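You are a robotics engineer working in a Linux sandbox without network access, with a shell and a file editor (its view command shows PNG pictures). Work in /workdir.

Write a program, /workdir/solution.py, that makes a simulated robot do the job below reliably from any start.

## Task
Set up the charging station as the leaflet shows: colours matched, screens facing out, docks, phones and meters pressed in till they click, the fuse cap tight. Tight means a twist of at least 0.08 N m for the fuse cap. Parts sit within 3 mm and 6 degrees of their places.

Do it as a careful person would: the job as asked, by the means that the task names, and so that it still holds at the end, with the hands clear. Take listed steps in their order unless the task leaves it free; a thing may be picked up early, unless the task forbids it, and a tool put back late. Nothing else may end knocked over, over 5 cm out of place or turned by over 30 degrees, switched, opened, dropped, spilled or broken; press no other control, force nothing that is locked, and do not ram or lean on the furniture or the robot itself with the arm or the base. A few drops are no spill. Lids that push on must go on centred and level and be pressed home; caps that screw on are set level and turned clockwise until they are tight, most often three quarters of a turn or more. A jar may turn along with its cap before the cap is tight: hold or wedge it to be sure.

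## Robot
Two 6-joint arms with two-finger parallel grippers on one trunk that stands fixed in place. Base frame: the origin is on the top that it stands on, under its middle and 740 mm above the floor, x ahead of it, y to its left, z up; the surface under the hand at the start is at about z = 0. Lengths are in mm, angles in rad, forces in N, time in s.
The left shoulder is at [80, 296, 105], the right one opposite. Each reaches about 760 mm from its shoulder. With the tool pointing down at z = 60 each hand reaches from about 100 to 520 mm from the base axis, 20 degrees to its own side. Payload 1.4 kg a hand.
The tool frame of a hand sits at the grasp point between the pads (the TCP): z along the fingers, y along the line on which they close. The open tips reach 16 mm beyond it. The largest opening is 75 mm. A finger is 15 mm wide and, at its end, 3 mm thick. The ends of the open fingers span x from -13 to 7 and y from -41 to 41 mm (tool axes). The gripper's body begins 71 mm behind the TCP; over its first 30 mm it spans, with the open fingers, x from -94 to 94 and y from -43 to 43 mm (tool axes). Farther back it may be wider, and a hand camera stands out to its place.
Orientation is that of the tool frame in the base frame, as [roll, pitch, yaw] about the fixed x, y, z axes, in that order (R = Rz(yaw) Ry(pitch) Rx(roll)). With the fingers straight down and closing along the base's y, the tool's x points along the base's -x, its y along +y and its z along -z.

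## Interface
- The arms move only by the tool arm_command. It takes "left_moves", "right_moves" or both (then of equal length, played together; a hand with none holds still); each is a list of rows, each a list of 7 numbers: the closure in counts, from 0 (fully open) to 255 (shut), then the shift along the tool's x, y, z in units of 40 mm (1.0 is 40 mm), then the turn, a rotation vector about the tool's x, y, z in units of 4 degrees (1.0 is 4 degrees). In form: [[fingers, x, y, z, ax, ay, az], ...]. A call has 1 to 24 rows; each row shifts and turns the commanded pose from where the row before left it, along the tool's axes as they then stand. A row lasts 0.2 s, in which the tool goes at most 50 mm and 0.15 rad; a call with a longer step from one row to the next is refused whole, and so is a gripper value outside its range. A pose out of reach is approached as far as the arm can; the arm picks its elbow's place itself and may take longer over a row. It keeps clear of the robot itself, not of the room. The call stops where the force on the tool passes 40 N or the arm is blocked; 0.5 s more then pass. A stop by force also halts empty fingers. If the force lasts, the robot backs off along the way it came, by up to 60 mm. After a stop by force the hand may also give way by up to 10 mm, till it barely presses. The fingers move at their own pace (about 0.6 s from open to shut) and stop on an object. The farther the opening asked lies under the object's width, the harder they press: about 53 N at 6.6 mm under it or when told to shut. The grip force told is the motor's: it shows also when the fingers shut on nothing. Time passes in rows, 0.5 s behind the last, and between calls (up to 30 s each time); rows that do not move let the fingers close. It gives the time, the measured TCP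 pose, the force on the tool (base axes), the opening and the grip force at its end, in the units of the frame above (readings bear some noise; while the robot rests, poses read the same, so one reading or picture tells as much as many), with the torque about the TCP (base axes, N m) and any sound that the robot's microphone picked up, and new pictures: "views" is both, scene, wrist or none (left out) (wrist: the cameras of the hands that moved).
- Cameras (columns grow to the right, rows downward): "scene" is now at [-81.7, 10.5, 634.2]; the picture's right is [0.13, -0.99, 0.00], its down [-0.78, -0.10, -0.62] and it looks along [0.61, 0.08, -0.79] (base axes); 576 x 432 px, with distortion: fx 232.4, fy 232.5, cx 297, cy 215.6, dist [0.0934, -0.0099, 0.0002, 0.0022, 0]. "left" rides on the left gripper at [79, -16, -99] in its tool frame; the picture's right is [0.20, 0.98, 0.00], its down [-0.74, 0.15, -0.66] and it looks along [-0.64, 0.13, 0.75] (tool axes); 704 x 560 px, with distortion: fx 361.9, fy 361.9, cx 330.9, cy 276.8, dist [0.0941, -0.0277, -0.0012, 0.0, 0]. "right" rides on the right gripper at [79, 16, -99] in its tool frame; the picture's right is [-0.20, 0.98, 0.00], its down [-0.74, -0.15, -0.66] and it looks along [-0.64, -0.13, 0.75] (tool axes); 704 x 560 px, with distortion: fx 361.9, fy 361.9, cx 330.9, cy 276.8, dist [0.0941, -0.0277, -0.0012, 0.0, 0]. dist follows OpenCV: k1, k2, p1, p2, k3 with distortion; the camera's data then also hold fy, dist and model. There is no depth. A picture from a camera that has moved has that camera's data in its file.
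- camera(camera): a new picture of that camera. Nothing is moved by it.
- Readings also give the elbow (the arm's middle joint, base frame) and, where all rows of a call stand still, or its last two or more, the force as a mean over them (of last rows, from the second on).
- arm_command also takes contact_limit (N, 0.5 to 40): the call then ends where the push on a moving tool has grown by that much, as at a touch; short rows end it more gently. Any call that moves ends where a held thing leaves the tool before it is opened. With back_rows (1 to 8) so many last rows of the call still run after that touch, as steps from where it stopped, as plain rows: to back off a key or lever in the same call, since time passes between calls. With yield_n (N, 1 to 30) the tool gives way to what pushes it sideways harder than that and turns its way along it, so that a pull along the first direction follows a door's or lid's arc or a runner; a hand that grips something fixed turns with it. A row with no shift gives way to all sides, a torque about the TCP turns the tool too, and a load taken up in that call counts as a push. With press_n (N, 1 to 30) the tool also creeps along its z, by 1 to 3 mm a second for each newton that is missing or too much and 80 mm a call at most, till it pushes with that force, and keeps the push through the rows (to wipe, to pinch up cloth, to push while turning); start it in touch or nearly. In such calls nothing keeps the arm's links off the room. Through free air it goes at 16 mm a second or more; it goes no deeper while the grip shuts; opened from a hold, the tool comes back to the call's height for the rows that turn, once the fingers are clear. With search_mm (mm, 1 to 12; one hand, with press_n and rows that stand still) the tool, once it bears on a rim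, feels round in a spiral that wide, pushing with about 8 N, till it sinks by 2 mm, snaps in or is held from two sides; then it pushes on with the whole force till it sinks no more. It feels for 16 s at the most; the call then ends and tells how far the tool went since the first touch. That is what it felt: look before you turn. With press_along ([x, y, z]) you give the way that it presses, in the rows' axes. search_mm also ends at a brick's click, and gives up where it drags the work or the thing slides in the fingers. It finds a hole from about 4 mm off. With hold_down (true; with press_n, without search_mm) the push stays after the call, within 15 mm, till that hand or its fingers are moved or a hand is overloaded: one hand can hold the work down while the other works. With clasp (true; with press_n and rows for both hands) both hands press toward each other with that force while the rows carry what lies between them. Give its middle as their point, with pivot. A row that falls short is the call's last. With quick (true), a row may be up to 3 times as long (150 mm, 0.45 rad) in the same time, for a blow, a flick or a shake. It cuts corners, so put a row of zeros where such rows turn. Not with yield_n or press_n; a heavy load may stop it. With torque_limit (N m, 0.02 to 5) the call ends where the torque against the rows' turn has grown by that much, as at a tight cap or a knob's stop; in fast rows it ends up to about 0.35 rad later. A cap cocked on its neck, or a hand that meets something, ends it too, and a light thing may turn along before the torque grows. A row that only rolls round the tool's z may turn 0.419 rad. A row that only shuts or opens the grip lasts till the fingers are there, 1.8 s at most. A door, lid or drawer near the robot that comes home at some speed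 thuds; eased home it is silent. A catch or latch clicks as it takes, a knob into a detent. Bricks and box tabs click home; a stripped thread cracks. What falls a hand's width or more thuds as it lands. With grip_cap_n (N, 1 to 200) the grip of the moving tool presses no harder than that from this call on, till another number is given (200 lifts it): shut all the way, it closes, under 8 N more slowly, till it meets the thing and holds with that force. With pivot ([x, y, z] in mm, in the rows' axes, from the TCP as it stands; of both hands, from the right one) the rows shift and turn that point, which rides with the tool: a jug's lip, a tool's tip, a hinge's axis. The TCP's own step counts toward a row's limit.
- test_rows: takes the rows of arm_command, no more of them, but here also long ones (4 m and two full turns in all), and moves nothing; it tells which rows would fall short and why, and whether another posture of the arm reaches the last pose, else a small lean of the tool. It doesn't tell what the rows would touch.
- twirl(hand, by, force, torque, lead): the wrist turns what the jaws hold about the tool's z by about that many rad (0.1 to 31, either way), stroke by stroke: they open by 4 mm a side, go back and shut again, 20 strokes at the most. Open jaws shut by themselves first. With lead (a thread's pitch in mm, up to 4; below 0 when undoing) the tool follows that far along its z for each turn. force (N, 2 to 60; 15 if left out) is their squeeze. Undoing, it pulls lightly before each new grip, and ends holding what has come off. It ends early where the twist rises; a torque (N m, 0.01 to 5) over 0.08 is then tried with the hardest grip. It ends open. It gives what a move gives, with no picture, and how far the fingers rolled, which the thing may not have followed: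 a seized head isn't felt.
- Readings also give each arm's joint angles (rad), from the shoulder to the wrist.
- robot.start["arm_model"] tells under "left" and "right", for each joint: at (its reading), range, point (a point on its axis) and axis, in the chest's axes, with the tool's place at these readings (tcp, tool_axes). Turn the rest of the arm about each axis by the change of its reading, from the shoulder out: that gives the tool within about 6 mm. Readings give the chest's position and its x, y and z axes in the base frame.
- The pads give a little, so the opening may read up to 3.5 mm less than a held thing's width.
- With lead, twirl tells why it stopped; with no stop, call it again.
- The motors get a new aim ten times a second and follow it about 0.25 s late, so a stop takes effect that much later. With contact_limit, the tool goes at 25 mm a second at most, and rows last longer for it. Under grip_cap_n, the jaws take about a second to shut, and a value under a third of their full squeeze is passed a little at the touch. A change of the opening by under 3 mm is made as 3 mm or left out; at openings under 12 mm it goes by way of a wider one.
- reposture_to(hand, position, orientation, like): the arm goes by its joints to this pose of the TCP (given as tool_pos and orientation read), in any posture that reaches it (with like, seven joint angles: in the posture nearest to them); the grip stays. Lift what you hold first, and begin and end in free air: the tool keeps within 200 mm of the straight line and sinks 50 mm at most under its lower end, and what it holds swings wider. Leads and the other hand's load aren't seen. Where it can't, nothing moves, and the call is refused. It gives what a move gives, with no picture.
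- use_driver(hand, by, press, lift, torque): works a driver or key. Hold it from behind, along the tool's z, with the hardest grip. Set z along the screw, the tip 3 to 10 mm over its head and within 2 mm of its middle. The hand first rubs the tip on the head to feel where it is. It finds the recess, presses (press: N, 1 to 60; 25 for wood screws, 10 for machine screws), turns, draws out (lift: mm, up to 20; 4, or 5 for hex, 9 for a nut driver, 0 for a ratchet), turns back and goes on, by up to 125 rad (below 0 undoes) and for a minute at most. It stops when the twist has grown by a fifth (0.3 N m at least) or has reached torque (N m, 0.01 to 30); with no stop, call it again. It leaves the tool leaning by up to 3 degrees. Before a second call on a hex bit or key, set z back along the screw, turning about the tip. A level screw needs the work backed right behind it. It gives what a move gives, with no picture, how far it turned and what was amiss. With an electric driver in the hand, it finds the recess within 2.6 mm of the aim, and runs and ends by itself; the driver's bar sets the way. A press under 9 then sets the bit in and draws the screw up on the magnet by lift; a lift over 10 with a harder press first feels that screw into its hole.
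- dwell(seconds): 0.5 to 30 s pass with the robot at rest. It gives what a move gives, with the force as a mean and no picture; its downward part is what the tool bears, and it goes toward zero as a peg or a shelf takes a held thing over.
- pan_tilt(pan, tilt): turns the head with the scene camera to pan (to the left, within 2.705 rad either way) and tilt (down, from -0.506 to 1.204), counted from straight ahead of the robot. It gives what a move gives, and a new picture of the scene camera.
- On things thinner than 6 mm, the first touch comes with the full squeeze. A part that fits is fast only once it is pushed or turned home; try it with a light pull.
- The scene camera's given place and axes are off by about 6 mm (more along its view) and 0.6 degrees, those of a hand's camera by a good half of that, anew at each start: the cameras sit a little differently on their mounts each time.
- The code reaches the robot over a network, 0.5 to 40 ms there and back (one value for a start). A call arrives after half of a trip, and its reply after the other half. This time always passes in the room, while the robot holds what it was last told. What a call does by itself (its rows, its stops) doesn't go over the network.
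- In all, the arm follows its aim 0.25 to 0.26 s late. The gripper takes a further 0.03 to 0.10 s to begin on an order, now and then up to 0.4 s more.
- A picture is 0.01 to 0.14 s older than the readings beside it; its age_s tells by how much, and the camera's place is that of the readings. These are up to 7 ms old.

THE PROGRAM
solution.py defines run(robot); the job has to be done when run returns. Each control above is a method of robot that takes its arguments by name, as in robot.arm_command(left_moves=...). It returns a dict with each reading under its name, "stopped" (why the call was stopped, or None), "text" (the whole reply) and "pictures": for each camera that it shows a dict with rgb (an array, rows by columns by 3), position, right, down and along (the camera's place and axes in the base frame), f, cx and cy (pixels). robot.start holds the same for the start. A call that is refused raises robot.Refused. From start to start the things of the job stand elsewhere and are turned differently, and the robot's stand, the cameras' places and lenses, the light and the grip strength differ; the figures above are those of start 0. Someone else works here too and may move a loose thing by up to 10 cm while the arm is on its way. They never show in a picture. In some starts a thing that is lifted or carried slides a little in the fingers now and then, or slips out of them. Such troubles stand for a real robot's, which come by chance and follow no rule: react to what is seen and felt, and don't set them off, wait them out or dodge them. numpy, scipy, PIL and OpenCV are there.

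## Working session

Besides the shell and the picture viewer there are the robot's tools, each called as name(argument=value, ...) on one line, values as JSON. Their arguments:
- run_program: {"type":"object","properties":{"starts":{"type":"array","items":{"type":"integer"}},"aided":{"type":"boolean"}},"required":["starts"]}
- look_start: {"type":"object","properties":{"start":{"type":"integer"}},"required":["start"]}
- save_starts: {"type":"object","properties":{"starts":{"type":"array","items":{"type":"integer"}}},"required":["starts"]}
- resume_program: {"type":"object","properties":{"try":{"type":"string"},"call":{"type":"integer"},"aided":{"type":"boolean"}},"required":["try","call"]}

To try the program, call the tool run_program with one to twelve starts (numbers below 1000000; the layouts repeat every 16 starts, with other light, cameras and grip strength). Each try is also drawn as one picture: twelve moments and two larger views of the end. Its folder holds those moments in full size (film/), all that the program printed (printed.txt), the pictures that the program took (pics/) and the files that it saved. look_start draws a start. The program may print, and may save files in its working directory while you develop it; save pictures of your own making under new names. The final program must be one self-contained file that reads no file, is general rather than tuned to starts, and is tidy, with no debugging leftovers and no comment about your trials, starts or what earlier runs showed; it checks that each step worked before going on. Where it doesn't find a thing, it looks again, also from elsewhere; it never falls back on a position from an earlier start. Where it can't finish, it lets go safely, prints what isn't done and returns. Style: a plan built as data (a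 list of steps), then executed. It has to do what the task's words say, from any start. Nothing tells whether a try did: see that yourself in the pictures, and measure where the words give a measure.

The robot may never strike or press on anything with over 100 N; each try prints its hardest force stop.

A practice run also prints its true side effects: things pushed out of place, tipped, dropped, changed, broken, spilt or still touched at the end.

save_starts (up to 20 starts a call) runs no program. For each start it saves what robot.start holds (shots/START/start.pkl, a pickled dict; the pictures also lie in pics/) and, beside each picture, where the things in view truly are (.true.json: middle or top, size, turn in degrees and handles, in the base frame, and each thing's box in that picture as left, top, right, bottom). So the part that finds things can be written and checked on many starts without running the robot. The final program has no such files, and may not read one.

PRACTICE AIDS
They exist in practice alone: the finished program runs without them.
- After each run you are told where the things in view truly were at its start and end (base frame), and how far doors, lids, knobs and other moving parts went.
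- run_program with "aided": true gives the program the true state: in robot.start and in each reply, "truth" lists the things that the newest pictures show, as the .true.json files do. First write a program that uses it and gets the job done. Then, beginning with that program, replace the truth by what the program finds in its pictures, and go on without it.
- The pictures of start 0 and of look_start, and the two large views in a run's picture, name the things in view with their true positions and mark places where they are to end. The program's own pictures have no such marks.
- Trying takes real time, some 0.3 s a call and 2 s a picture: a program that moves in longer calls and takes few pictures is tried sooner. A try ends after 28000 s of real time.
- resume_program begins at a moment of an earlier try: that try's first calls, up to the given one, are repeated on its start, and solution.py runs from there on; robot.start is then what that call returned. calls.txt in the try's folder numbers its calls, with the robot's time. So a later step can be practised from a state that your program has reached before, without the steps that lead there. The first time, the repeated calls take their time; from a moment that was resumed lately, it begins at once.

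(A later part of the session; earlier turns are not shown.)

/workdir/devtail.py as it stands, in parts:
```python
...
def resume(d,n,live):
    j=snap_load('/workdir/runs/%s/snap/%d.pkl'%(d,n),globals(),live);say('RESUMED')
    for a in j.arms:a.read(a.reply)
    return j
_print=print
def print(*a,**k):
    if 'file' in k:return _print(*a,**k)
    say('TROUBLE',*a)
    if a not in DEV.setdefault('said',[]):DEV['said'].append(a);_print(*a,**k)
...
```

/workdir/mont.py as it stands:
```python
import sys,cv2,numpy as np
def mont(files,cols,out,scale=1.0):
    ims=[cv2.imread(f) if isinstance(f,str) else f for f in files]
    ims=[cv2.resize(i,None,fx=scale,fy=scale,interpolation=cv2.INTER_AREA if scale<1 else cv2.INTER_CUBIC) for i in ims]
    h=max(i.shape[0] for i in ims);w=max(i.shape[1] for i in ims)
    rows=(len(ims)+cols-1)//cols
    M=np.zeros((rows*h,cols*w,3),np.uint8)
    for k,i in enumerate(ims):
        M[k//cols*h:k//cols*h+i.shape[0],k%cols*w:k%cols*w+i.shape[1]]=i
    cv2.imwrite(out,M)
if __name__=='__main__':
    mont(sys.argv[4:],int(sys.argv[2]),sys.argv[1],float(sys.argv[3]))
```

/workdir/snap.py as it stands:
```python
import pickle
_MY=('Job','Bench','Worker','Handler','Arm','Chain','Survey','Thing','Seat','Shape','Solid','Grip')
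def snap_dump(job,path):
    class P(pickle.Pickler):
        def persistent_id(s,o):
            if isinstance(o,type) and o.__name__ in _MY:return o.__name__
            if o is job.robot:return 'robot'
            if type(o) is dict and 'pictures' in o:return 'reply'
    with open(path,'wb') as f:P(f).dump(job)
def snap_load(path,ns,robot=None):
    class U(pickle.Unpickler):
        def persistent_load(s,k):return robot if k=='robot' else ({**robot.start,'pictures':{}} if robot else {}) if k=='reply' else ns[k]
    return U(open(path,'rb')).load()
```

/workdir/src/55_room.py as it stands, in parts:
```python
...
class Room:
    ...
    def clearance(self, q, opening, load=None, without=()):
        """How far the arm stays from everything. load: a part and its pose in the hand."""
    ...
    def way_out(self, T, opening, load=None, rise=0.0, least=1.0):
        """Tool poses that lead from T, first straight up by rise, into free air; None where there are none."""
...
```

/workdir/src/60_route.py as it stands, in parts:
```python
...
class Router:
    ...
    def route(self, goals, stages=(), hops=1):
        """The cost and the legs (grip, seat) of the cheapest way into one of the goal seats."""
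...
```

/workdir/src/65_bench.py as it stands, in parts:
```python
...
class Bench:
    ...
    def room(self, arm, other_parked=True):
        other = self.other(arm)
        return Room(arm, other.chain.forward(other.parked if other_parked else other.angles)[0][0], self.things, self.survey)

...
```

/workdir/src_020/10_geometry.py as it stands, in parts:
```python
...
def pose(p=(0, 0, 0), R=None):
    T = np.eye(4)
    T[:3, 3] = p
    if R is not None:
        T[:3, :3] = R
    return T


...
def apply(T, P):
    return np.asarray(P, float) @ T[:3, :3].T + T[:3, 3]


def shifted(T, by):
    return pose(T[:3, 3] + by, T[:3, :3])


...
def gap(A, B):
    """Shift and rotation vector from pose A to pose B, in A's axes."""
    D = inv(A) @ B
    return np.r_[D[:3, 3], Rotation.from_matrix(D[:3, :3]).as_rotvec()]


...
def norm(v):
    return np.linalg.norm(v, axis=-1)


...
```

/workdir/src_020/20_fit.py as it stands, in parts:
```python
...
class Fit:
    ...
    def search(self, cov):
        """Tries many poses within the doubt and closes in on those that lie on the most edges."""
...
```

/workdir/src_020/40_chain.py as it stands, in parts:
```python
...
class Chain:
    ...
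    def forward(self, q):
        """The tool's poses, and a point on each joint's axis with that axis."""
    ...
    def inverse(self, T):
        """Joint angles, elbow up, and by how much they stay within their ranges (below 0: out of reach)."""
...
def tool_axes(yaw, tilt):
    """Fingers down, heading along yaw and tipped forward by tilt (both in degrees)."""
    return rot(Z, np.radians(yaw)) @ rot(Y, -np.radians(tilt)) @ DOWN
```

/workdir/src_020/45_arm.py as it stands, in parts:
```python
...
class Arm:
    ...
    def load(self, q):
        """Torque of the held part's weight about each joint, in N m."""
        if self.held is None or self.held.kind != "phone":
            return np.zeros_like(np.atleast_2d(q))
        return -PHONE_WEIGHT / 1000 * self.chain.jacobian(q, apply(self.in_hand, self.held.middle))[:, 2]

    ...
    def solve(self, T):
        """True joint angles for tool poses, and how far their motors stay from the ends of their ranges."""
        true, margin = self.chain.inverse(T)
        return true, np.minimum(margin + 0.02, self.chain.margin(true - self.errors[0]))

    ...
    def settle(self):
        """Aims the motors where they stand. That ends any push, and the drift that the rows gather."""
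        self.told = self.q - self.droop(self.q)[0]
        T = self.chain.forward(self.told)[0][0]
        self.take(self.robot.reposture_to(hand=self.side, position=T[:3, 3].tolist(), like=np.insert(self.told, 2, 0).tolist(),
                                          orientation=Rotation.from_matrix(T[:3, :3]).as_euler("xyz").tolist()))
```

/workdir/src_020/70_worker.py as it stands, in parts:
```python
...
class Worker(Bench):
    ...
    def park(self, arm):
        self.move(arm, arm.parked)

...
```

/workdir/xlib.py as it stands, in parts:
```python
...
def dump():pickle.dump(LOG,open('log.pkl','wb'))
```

```bash
cd /workdir && cat > exp.py <<'E'
def experiment(robot,n):
    j=resume('022_start42',373,robot);out=[];rng=np.random.default_rng(1);live=robot.r
    for a in j.arms:j.park(a);a.settle()
    for a in j.arms:
        N=30000;base=a.chain.points[0]
        P=np.c_[rng.uniform(60,420,N),rng.uniform(-330,330,N)+base[1]*.7,np.where(rng.random(N)<.6,rng.uniform(15,120,N),rng.uniform(15,260,N))]
        bear=np.degrees(np.arctan2(P[:,1]-base[1],P[:,0]-base[0]))
        T=np.array([pose(p,tool_axes(b+rng.uniform(-130,130),rng.uniform(-35,70))) for p,b in zip(P,bear)])
        q,m=a.chain.inverse(T);cam=T[:,:3,:3]@(87,0,-108)+T[:,:3,3];mot=T[:,:3,:3]@(-44,0,-120)+T[:,:3,3]
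        near=np.min([norm(c[:,:2]-b) for c in (cam,mot,P) for b in (base[:2],(0,0),base[:2]*(1,-1))],0)
        ok=np.flatnonzero((m>.03)&(cam[:,2]>25)&(near>40)&(rng.random(N)<np.where(near<170,1,.12)))[:600]
        for i in ok:
            up=a.chain.inverse(shifted(T[i],(40,0,60)))[0][0]
            Ts=a.chain.forward(np.r_[[a.told],np.linspace(a.told,up,5)[1:],np.linspace(up,q[i],3)[1:]])[0]
            rows=[[0,*(gap(A,B)/np.repeat([40,np.radians(4)],3)).tolist()] for A,B in zip(Ts,Ts[1:])]
            try:out.append((a.side,q[i],live.test_rows(**{a.side+'_moves':rows})['text']))
            except Exception as e:out.append((a.side,q[i],'ERR '+str(e)))
    pickle.dump(out,open('self.pkl','wb'));_print(len(out))
E
```

```text
(no output)
```

resume_program(try="022_start42", call=373, aided=true)

```text
start 42: the program ran to its end; ended at 714 s after 1206 calls; force stops 0; side effects: none; picture: runs/024_start42/film.png
truly, at the start (base frame, mm): back rest middle [459.0, -368.0, 51.0], turned -58.0 degrees; back rest middle [496.0, -345.0, 51.0], turned -58.0 degrees; back rest middle [534.0, -321.0, 51.0], turned -58.0 degrees; back rest middle [571.0, -298.0, 51.0], turned -58.0 degrees; fuse middle [341.0, -269.0, 24.0], turned -63.0 degrees; red dock middle [264.0, 41.0, 15.0], turned -91.0 degrees; red phone middle [332.0, 294.0, 70.0], turned -98.0 degrees; plug-in meter middle [255.0, -98.0, 41.0], turned -63.0 degrees; yellow dock middle [324.0, 40.0, 15.0], turned -9.0 degrees; yellow phone middle [436.0, 280.0, 70.0], turned -98.0 degrees; plug-in meter middle [276.0, -141.0, 41.0], turned -63.0 degrees; green dock middle [216.0, -357.0, 15.0], turned -101.0 degrees; green phone middle [276.0, 302.0, 70.0], turned -98.0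 degrees; plug-in meter middle [298.0, -184.0, 41.0], turned -63.0 degrees; blue dock middle [281.0, 175.0, 15.0], turned -120.0 degrees; blue phone middle [384.0, 287.0, 70.0], turned -98.0 degrees
truly, at the end (base frame, mm): back rest middle [460.0, 110.0, 59.0], turned -90.0 degrees; back rest middle [460.0, 32.0, 59.0], turned -90.0 degrees; back rest middle [460.0, -46.0, 59.0], turned -90.0 degrees; back rest middle [460.0, -124.0, 59.0], turned -90.0 degrees; red dock middle [440.0, 110.0, 41.0], turned -90.0 degrees; red phone middle [332.0, 294.0, 70.0], turned -98.0 degrees; plug-in meter middle [255.0, -98.0, 41.0], turned -63.0 degrees; yellow dock middle [440.0, 32.0, 41.0], turned -90.0 degrees; yellow phone middle [436.0, 280.0, 70.0], turned -98.0 degrees; plug-in meter middle [276.0, -141.0, 41.0], turned -63.0 degrees; green dock middle [440.0, -46.0, 41.0], turned -90.0 degrees; green phone middle [276.0, 302.0, 70.0], turned -98.0 degrees; plug-in meter middle [298.0, -184.0, 41.0], turned -63.0 degrees; blue dock middle [440.0, -124.0, 41.0], turned -90.0 degrees; blue phone middle [384.0, 287.0, 70.0], turned -98.0 degrees; plug-in meter middle [320.0, -226.0, 41.0], turned -63.0 degrees
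1200
clock 673 calls 6 cpu 6
```

```bash
cd /workdir && rm exp.py; cat > selfc.py <<'E'
from dev import *
from snap import *
import re,collections
D=pickle.load(open('runs/024_start42/self.pkl','rb'))
print(collections.Counter(re.sub(r'[-\d.]+','N',t).replace('left','S').replace('right','S')[:150] for _,_,t in D).most_common(8))
j=snap_load('runs/022_start42/snap/373.pkl',globals());A={a.side:a for a in j.arms}
print(A['left'].chain.points,A['right'].chain.points[0])
img=np.full((760,1500,3),255,np.uint8);rows=[]
for s,q,t in D:
    bad='fall short' in t and 'row 6:' in t or ('fall short' in t and re.search(r'rows? [\d, ]*6',t) is not None)
    T,J,_=A[s].chain.forward(q);T=T[0];b=A[s].chain.points[0]
    cam=apply(T,(87,-16 if s=='left' else 16,-108));rows.append((s,q,bad,t))
    col=(0,0,255) if bad else (0,160,0)
    cv2.circle(img,(int(500-cam[1]*.9),int(500-cam[0]*.9)),2,col,-1)
    r=norm(cam[:2]-b[:2])
    if r<260:cv2.circle(img,(int(1000+r*1.9),int(740-cam[2]*1.9)),2,col,-1)
for k in range(0,260,50):cv2.putText(img,str(k),(int(1000+k*1.9),755),0,.4,(0,0,0));cv2.putText(img,str(k),(1000,int(740-k*1.9)),0,.4,(0,0,0))
cv2.imwrite('v/a.png',img);pickle.dump(rows,open('self2.pkl','wb'));print(sum(r[2] for r in rows))
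E
python selfc.py
```

```text
[('every row is in reach', 818), ('S hand would fall short: row N (row N: joint N at its end (N is at the shoulder); short by N mm and N rad; another posture of the arm reaches the last', 69), ("S hand would fall short: row N (row N: the arm would meet the robot's body; short by N mm and N rad; no clear posture reaches the last pose from here;", 66), ('S hand would fall short: row N, N (row N: joint N at its end (N is at the shoulder); short by N mm and N rad; another posture of the arm reaches the l', 57), ('S hand would fall short: row N, N, N (row N: joint N at its end (N is at the shoulder); short by N mm and N rad; another posture of the arm reaches th', 46), ("S hand would fall short: row N, N (row N: the arm would meet the robot's body; short by N mm and N rad; no clear posture reaches the last pose from he", 46), ("S hand would fall short: row N, N, N (row N: the arm would meet the robot's body; short by N mm and N rad; no clear posture reaches the last pose from", 21), ('S hand would fall short: row N, N, N, N (row N: joint N at its end (N is at the shoulder); short by N mm and N rad; another posture of the arm reaches', 20)]
[[ 60.  299.9  64.1]
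 [ 80.  299.7 105. ]
 [191.4 298.5 344.4]
 [442.1 295.8 372.4]
 [481.3 295.4 298.2]
 [441.6 295.4 263.1]] [  60.  -300.1   64.1]
184
```

View /workdir/v/a.png

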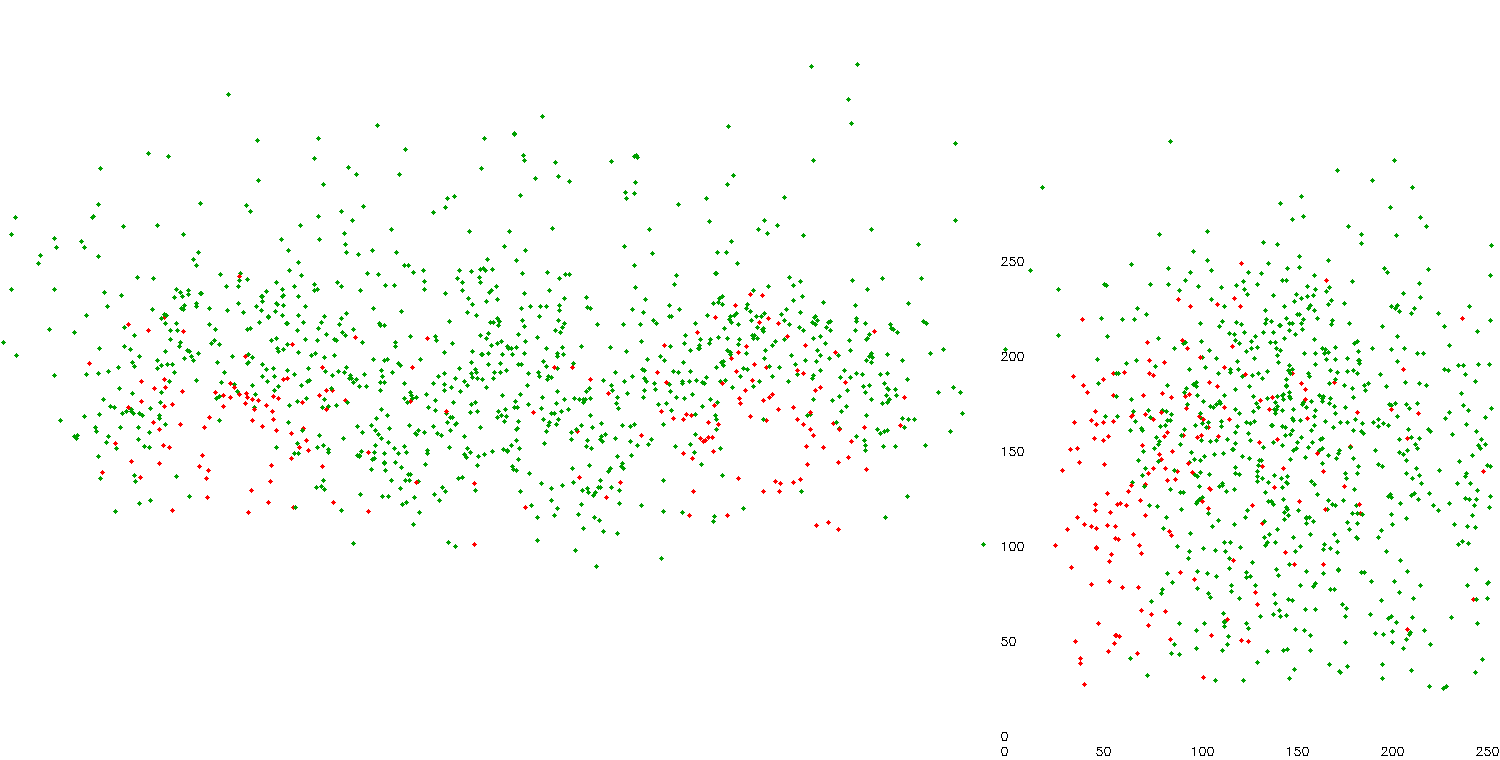

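```bash
cd /workdir && cat > selfc2.py <<'E'
from dev import *
from snap import *
import re
D=pickle.load(open('runs/024_start42/self.pkl','rb'))
j=snap_load('runs/022_start42/snap/373.pkl',globals());A={a.side:a for a in j.arms}
def seg(P,a,b):
    t=np.clip(((P-a)@(b-a))/((b-a)@(b-a)),0,1);return norm(P-a-np.multiply.outer(t,b-a)).min()
F=[];L=[];names=None;keep=[]
for s,q,t in D:
    m=re.search(r'short: row ([\d, ]+) \(',t);short=m and '6' in m[1]
    if short and 'body' in t and 'no clear' in t:lab=1
    elif not short and 'ERR' not in t:lab=0
    else:continue
    T,J,_=A[s].chain.forward(q);T=T[0];J=J[0];b=A[s].chain.points[0]
    pts={'cam':apply(T,[(87,-16 if s=='left' else 16,-108)]),'stalk':apply(T,np.linspace((-20,0,-130),(70,0,-112),5)),'motor':apply(T,[(-44,0,z) for z in(-115,-140,-166)]),'palm':apply(T,[(x,y,-84) for x in(-80,-44,-8) for y in(-30,30)]),
     'fing':apply(T,[(x,y,z) for x,z in((0,10),(0,-50),(-30,-20),(-85,-55)) for y in(-48,48)]),'w':J[[3,4]],'fore':np.linspace(J[2],J[3],6)[2:]}
    segs={'base':(b*(1,1,0),b*(1,1,0)+(0,0,105)),'upper':(J[1],J[2]),'pole':(np.array([0,0,0.]),np.array([-30,0,600.])),'obase':(b*(1,-1,0),b*(1,-1,0)+(0,0,105)),'fore':(J[2],J[3])}
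    f={p+'-'+g:seg(P,*ab) for p,P in pts.items() for g,ab in segs.items() if not(g=='fore' and p in('w','fore','motor')) and not (g=='upper' and p=='fore')}
    F.append(list(f.values()));L.append(lab);names=list(f);keep.append((s,q,t))
F=np.array(F);L=np.array(L,bool);print(len(L),L.sum())
left=L.copy()
for k in range(7):
    lim=np.sort(F[~L],0)[1];gain=((F<lim)&left[:,None]).sum(0);i=gain.argmax()
    print(names[i],'good min',np.sort(F[~L,i])[:5].round(),'covers',gain[i],'bad max',np.sort(F[left&(F[:,i]<lim[i]),i])[-3:].round());left&=~(F[:,i]<lim[i])
print(left.sum())
for i in np.flatnonzero(left)[:14]:
    o=np.argsort(F[i]-F[~L].min(0))[:3];print(keep[i][0],keep[i][1].round(1),[(names[k],int(F[i,k]),int(F[~L,k].min())) for k in o])
pickle.dump((keep,L),open('self2.pkl','wb'))
E
python selfc2.py
```

```text
1171 155
palm-base good min [72. 82. 89. 89. 89.] covers 57 bad max [81. 81. 82.]
cam-base good min [69. 76. 77. 80. 81.] covers 34 bad max [74. 75. 76.]
stalk-upper good min [53. 56. 63. 63. 64.] covers 6 bad max [52. 55. 56.]
fing-upper good min [36. 46. 49. 50. 53.] covers 6 bad max [42. 42. 44.]
w-pole good min [38. 46. 47. 47. 51.] covers 6 bad max [32. 36. 37.]
cam-upper good min [47. 50. 58. 58. 63.] covers 2 bad max [39. 41.]
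palm-upper good min [57. 68. 71. 72. 73.] covers 2 bad max [65. 67.]
42
left [ 1.4  0.1  2.2  0.7  1.1 -1.3] [('palm-pole', 45, 34), ('stalk-fore', 117, 99), ('fing-pole', 35, 13)]
left [-1.5 -0.6  2.5  1.3  1.5  1.3] [('fing-base', 59, 49), ('stalk-fore', 111, 99), ('fing-upper', 48, 36)]
left [ 1.9 -0.   2.4  1.2  2.  -0.7] [('stalk-fore', 106, 99), ('cam-fore', 143, 113), ('fing-base', 82, 49)]
left [ 0.2 -0.5  2.4  1.   1.6 -0.1] [('cam-upper', 57, 47), ('cam-base', 79, 68), ('stalk-fore', 112, 99)]
left [-0.8 -0.7  2.8  0.4  1.3 -0.3] [('cam-base', 78, 68), ('stalk-fore', 113, 99), ('cam-upper', 73, 47)]
left [ 0.6 -0.4  2.5  1.2  1.4  1. ] [('stalk-fore', 109, 99), ('fing-upper', 60, 36), ('fing-base', 77, 49)]
left [ 1.5 -0.   2.2  0.6  2.3  1.1] [('cam-pole', 35, 29), ('stalk-fore', 116, 99), ('palm-fore', 138, 114)]
left [ 1.9 -0.   2.3  1.1  1.8 -0.6] [('stalk-fore', 110, 99), ('w-pole', 56, 37), ('palm-pole', 65, 34)]
left [-1.7 -1.   2.4  1.4  1.3 -0.6] [('cam-upper', 52, 47), ('stalk-fore', 110, 99), ('stalk-upper', 66, 52)]
left [ 1.3 -0.4  2.4  1.3  1.7 -0.6] [('fing-base', 54, 49), ('fing-upper', 46, 36), ('stalk-fore', 110, 99)]
left [-1.2 -0.9  2.8  0.5  0.7 -0.7] [('stalk-fore', 112, 99), ('palm-fore', 133, 114), ('cam-base', 89, 68)]
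left [-1.9 -0.1  2.4  1.3  1.4  0.4] [('stalk-fore', 110, 99), ('fing-base', 71, 49), ('cam-fore', 149, 113)]
left [ 1.7 -0.3  2.6  0.9  1.9 -1.4] [('stalk-fore', 106, 99), ('motor-upper', 135, 95), ('palm-fore', 155, 114)]
left [-1.3 -0.   2.3  1.3  1.5  0.2] [('stalk-fore', 110, 99), ('stalk-upper', 68, 52), ('cam-upper', 67, 47)]
```

```bash
cd /workdir && cat > selfc3.py <<'E'
from dev import *
from snap import *
from scipy.optimize import minimize
keep,L=pickle.load(open('self2.pkl','rb'))
j=snap_load('runs/022_start42/snap/373.pkl',globals());A={a.side:a for a in j.arms}
T=np.array([A[s].chain.forward(q)[0][0] for s,q,_ in keep]);J=np.array([A[s].chain.forward(q)[1][0] for s,q,_ in keep]);sg=np.array([1 if s=='left' else -1 for s,_,_ in keep])
def seg(P,a,b):
    d=(b-a)[:,None];v=P-a[:,None];t=np.clip((v*d).sum(2)/(d*d).sum(2),0,1);return norm(v-t[...,None]*d)
B=J[:,0]*(1,1,0);O=np.zeros_like(B)
def margin(x,detail=False):
    cx,cz,cr,sr,pr,fr,mr,rb,ru,rp,hb,wr,tr=x
    balls=np.array([(cx,0,cz,cr)]+[(*p,sr) for p in np.linspace((-20,0,-130),(cx,0,cz),5)[:-1]]+[(xx,y,-84,pr) for xx in(-80,-44,-8) for y in(-30,0,30)]+[(xx,y,z,fr) for xx,z in((0,-50),(-40,-50),(-85,-55)) for y in(-48,48)]+[(0,y,z,tr) for y in(-40,40) for z in(10,-15)]+[(-44,0,z,mr) for z in(-115,-140,-166)])
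    P=np.einsum('nij,kj->nki',T[:,:3,:3],balls[:,:3])+T[:,None,:3,3]
    P[:,0]-=16*sg[:,None]*T[:,:3,1]
    P=np.concatenate([P,J[:,[3,4]]],1);r=np.r_[balls[:,3],wr,wr]
    D=np.stack([seg(P,B,B+(0,0,hb))-rb,seg(P,J[:,1],J[:,2])-ru,seg(P,O,O+(0,0,600))-rp,seg(P,B*(1,-1,0),B*(1,-1,0)+(0,0,hb))-rb],1)-r
    return D if detail else D.min((1,2))
x0=np.array([87,-108,30,25,30,12,40,50,32,20,105,35,5.])
def loss(x):
    m=margin(x);return (np.logaddexp(0,np.where(L,m,-m)/3).clip(0,5)*np.where(L,2,1)).sum()+((x-x0)**2).sum()/400
r=minimize(loss,x0,method='Powell',options=dict(maxfev=2500));x=r.x;m=margin(x);print(x.round(),r.fun)
for t in(0,3,6,10,15):print(t,'bad missed',(m[L]>t).sum(),'good lost',(m[~L]<t).sum())
for i in np.flatnonzero(L&(m>6)):print(keep[i][0],keep[i][1].round(1),int(m[i]),end=';')
E
python selfc3.py
```

```text
[  87. -103.   28.   20.   14.   24.   26.   55.   30.    6.   82.   29.   17.] 230.10275351853556
0 bad missed 24 good lost 29
3 bad missed 18 good lost 40
6 bad missed 14 good lost 62
10 bad missed 9 good lost 81
15 bad missed 9 good lost 116
left [ 1.9 -0.   2.4  1.2  2.  -0.7] 9;left [ 1.9 -0.   2.3  1.1  1.8 -0.6] 22;left [-1.2 -0.9  2.8  0.5  0.7 -0.7] 7;left [ 1.7 -0.3  2.6  0.9  1.9 -1.4] 29;left [-1.3 -0.   2.3  1.3  1.5  0.2] 7;right [ 1.5  0.4  1.7  1.2  1.6 -0.1] 9;right [-1.1 -0.2  2.3  1.2  1.7 -0.5] 18;right [-2.1 -0.3  2.4  1.2  1.3  0.9] 17;right [ 1.7 -0.3  2.6  1.   2.  -1.2] 23;right [ 1.  -0.5  2.7  0.3  1.7  0.2] 29;right [ 1.6 -0.2  2.5  0.   1.9  0.3] 7;right [1.4 0.2 2.  0.9 1.5 2. ] 22;right [-1.3 -0.5  2.8  0.1  1.3 -0.3] 26;right [ 1.9 -0.3  2.5  1.   1.7 -1.1] 23;
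```

```bash
cd /workdir && cat > t2.py <<'E'
from dev import *
from snap import *
j=snap_load('runs/022_start44/snap/154.pkl',globals())
for a in j.arms:a.__dict__.setdefault('opening',75)
p,legs=j.route(j.rests,j.seats['rest','red']);g=legs[0][0];a=g.arm
print(len(legs),j.room(a).way_out(p.T@g.T,g.opening,least=-1) is None,j.room(a).way_out(p.T@g.T,g.opening) is None)
T=p.T@g.T;print(a.solve(T)[1],j.room(a).clearance(a.solve(T)[0],g.opening))
E
python t2.py; cat > mi.py <<'E'
import sys,re,glob,numpy as np
kind=sys.argv[2]
for d in sorted(glob.glob('runs/%s_*'%sys.argv[1])):
    out=[];step='';last='';cur=[]
    for l in open(d+'/log.txt'):
        if 'STEP' in l:
            if cur:out.append(' '.join(cur))
            step=l.split('STEP ')[1].strip();cur=[]
        if kind not in step:continue
        m=re.search(r'move \w ([\d.]+)|(lower|wiggle|press|fingers)',l)
        if m:last=m[1] or m[2]
        m=re.search(r'miss \[(.*?)\] depth ([\d.]+)',l)
        if m and last in('lower','press'):
            e=np.array(m[1].split(),float);cur.append(('%.1f,%.1f,%.1f' if last=='lower' else '=%.1f,%.1f,%.1f')%tuple(e[:3]))
    print(d[-2:],' | '.join(out)[:330])
E
python mi.py 022 meter
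```

```text
1 True True
[0.13] [4.89]
33 0.1,-0.0,10.0 =-1.1,0.2,-0.1 | -0.3,-0.2,8.3 =-0.6,0.3,-0.5 | 0.1,-0.2,8.3 =0.1,0.2,-0.6 | -1.1,-1.4,8.3 =-0.0,0.2,-0.9
34 0.1,0.3,9.7 =-0.7,-0.4,0.3 | -0.5,-1.3,9.1 =-1.4,0.2,-0.1 | -0.3,0.3,9.2 =-0.9,0.3,-0.1 | -0.2,1.2,6.8 =-0.1,1.4,0.6 0.3,-0.1,9.9 0.6,-0.2,9.9 2.2,-0.1,9.9 -0.5,-0.1,9.4 =-1.5,0.3,-0.0
35 -1.7,-0.2,4.0 =-0.1,-0.2,-0.3 | 0.2,-0.0,9.3 =-0.5,-0.2,-0.3 | -0.1,0.3,8.9 =-0.8,0.2,-0.4 | -0.4,-0.1,9.0 =-0.8,0.2,-0.2
36 1.2,0.4,9.7 0.9,0.2,9.5 2.5,0.2,9.6 -1.4,-0.4,6.3 =-0.4,-0.3,-0.4 | 0.5,0.3,9.4 =-1.0,-0.2,-0.2 | 0.4,-1.0,9.5 -0.4,0.1,8.6 =-1.2,-0.2,-0.2 | 0.6,0.7,9.8 -0.1,-0.5,9.1 =-0.9,0.3,-0.1
38 0.1,-0.8,9.2 =-0.7,-0.1,-0.3 | -1.6,0.1,6.7 =-0.9,-0.1,-0.2 | 0.1,-0.2,9.4 =-0.8,-0.1,-0.2 | -0.7,0.5,8.7 =-0.4,0.1,-0.3
39 1.2,-0.3,9.6 0.9,0.6,9.4 1.0,-0.5,9.4 -1.6,-0.3,5.6 =0.0,-0.1,-0.4 | 0.7,-0.4,9.7 -0.6,0.8,9.0 =-0.5,-0.1,-0.2 | 0.4,-0.1,9.4 =0.0,0.1,-0.4 | 0.1,0.5,9.8 -0.9,0.9,9.0 =-1.2,-0.2,-0.1
40 0.9,0.0,9.8 -0.0,0.6,9.5 =-0.4,-0.2,-0.1 | 0.1,-0.0,9.7 -0.1,0.0,9.4 =-1.4,0.2,-0.1 | 0.1,0.1,9.5 =-1.1,0.3,-0.2 | 0.3,-0.6,9.0 =-0.5,0.2,-0.6
42 
43 -0.2,0.7,9.3 =-1.0,-0.2,-0.1 | 0.4,-0.1,9.6 =-1.1,-0.2,-0.1 | 0.6,-0.6,9.5 0.7,0.2,9.5 1.0,-0.5,9.5 -1.7,-0.0,6.4 =-0.3,0.3,-0.3 | -0.3,-0.7,8.3 =-0.2,0.2,-0.5
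44 0.3,0.5,10.0 0.8,0.7,10.0 2.1,0.7,10.0 -0.8,-0.5,9.3 =-0.7,-0.3,0.1 | 0.7,0.4,9.9 -0.5,1.1,9.3 =-0.3,-0.2,0.0 | 0.3,0.1,9.9 0.9,0.2,9.9 2.1,-0.8,9.9 -0.6,-0.4,9.5 =-1.2,-0.4,0.1 | -0.2,-0.9,8.4 =0.0,0.2,-0.4
45 0.5,-0.6,9.7 -0.3,-0.5,9.0 =-0.4,-0.2,-0.1 | 2.1,3.2,9.8 -0.5,-0.3,9.0 =-1.1,0.2,-0.1 | 0.5,0.5,9.7 -0.2,-0.1,9.7 =-1.2,0.4,-0.1 | 0.1,0.2,9.8 =-0.2,0.1,-0.1
46 0.6,-0.4,9.8 0.4,-0.7,9.7 =-0.3,-0.3,-0.1 | -1.9,-0.0,5.7 =-0.2,-0.2,-0.0 | -0.5,-0.6,8.9 =-1.1,-0.2,-0.1 | -0.3,0.7,9.9 =-1.4,-0.4,-0.1
```

```bash
cd /workdir && cat > mi2.py <<'E'
import sys,re,glob,numpy as np,collections
S=collections.defaultdict(list)
for d in sum([sorted(glob.glob('runs/%s_*'%r)) for r in sys.argv[1:]],[]):
    step='';last='';cur=None
    for l in open(d+'/log.txt'):
        if 'ROUTE' in l:step=l.split('ROUTE ')[1].split(' [')[0].split()[-1]
        m=re.search(r'move \w ([\d.]+)|(lower|wiggle|press|fingers)',l)
        if m:
            last=m[1] or m[2]
            if m[1] and cur:S[cur[0]].append((*cur[1],m[1]=='0.1'));cur=None
        m=re.search(r'miss \[(.*?)\] depth ([\d.]+)',l)
        if m and last=='lower' and float(m[2])>0:cur=((step,m[2]),np.array(m[1].split(),float)[:3])
for k,v in S.items():
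    v=np.array(v)
    if len(v)<8:continue
    print(k,len(v),'ok %.2f'%v[:,3].mean())
    for ax in(0,1):print('   ','xy'[ax],' '.join('%.1f:%d/%d'%(a+.3,v[(v[:,ax]>=a)&(v[:,ax]<a+.6),3].sum(),((v[:,ax]>=a)&(v[:,ax]<a+.6)).sum()) for a in np.arange(-2.4,2.4,.6)))
E
python mi2.py 020 022
```

```text
('fuse', '13.5') 15 ok 1.00
    x -2.1:0/0 -1.5:0/0 -0.9:2/2 -0.3:4/4 0.3:5/5 0.9:4/4 1.5:0/0 2.1:0/0
    y -2.1:0/0 -1.5:0/0 -0.9:0/0 -0.3:9/9 0.3:5/5 0.9:1/1 1.5:0/0 2.1:0/0
('cap', '13.5') 22 ok 0.64
    x -2.1:0/0 -1.5:1/1 -0.9:1/1 -0.3:1/3 0.3:2/5 0.9:5/7 1.5:2/3 2.1:1/1
    y -2.1:1/1 -1.5:0/1 -0.9:4/6 -0.3:5/7 0.3:3/5 0.9:0/1 1.5:1/1 2.1:0/0
('rest', '20') 60 ok 0.98
    x -2.1:2/2 -1.5:4/4 -0.9:16/16 -0.3:27/28 0.3:10/10 0.9:0/0 1.5:0/0 2.1:0/0
    y -2.1:1/1 -1.5:1/1 -0.9:1/1 -0.3:26/26 0.3:21/21 0.9:7/8 1.5:0/0 2.1:2/2
('dock', '8.5') 55 ok 1.00
    x -2.1:1/1 -1.5:0/0 -0.9:6/6 -0.3:20/20 0.3:21/21 0.9:7/7 1.5:0/0 2.1:0/0
    y -2.1:0/0 -1.5:0/0 -0.9:1/1 -0.3:29/29 0.3:24/24 0.9:1/1 1.5:0/0 2.1:0/0
('phone', '6.4') 74 ok 0.66
    x -2.1:1/3 -1.5:3/8 -0.9:9/10 -0.3:21/24 0.3:9/11 0.9:6/7 1.5:0/3 2.1:0/1
    y -2.1:0/0 -1.5:0/3 -0.9:4/8 -0.3:17/22 0.3:23/31 0.9:5/8 1.5:0/2 2.1:0/0
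('meter', '10') 92 ok 0.61
    x -2.1:3/3 -1.5:7/7 -0.9:7/7 -0.3:23/24 0.3:16/30 0.9:0/13 1.5:0/2 2.1:0/5
    y -2.1:0/0 -1.5:2/3 -0.9:7/11 -0.3:27/40 0.3:14/27 0.9:6/10 1.5:0/0 2.1:0/0
('meter', '12') 18 ok 0.17
    x -2.1:0/0 -1.5:0/1 -0.9:1/2 -0.3:1/2 0.3:0/1 0.9:0/3 1.5:0/3 2.1:0/2
    y -2.1:0/0 -1.5:0/0 -0.9:0/2 -0.3:0/3 0.3:1/7 0.9:2/5 1.5:0/1 2.1:0/0
('phone', '24') 16 ok 0.00
    x -2.1:0/1 -1.5:0/1 -0.9:0/1 -0.3:0/5 0.3:0/2 0.9:0/0 1.5:0/1 2.1:0/1
    y -2.1:0/0 -1.5:0/1 -0.9:0/1 -0.3:0/5 0.3:0/6 0.9:0/1 1.5:0/2 2.1:0/0
('rest', '20.0') 10 ok 1.00
    x -2.1:2/2 -1.5:1/1 -0.9:6/6 -0.3:0/0 0.3:0/0 0.9:0/0 1.5:0/0 2.1:0/0
    y -2.1:0/0 -1.5:0/0 -0.9:1/1 -0.3:6/6 0.3:2/2 0.9:1/1 1.5:0/0 2.1:0/0
```

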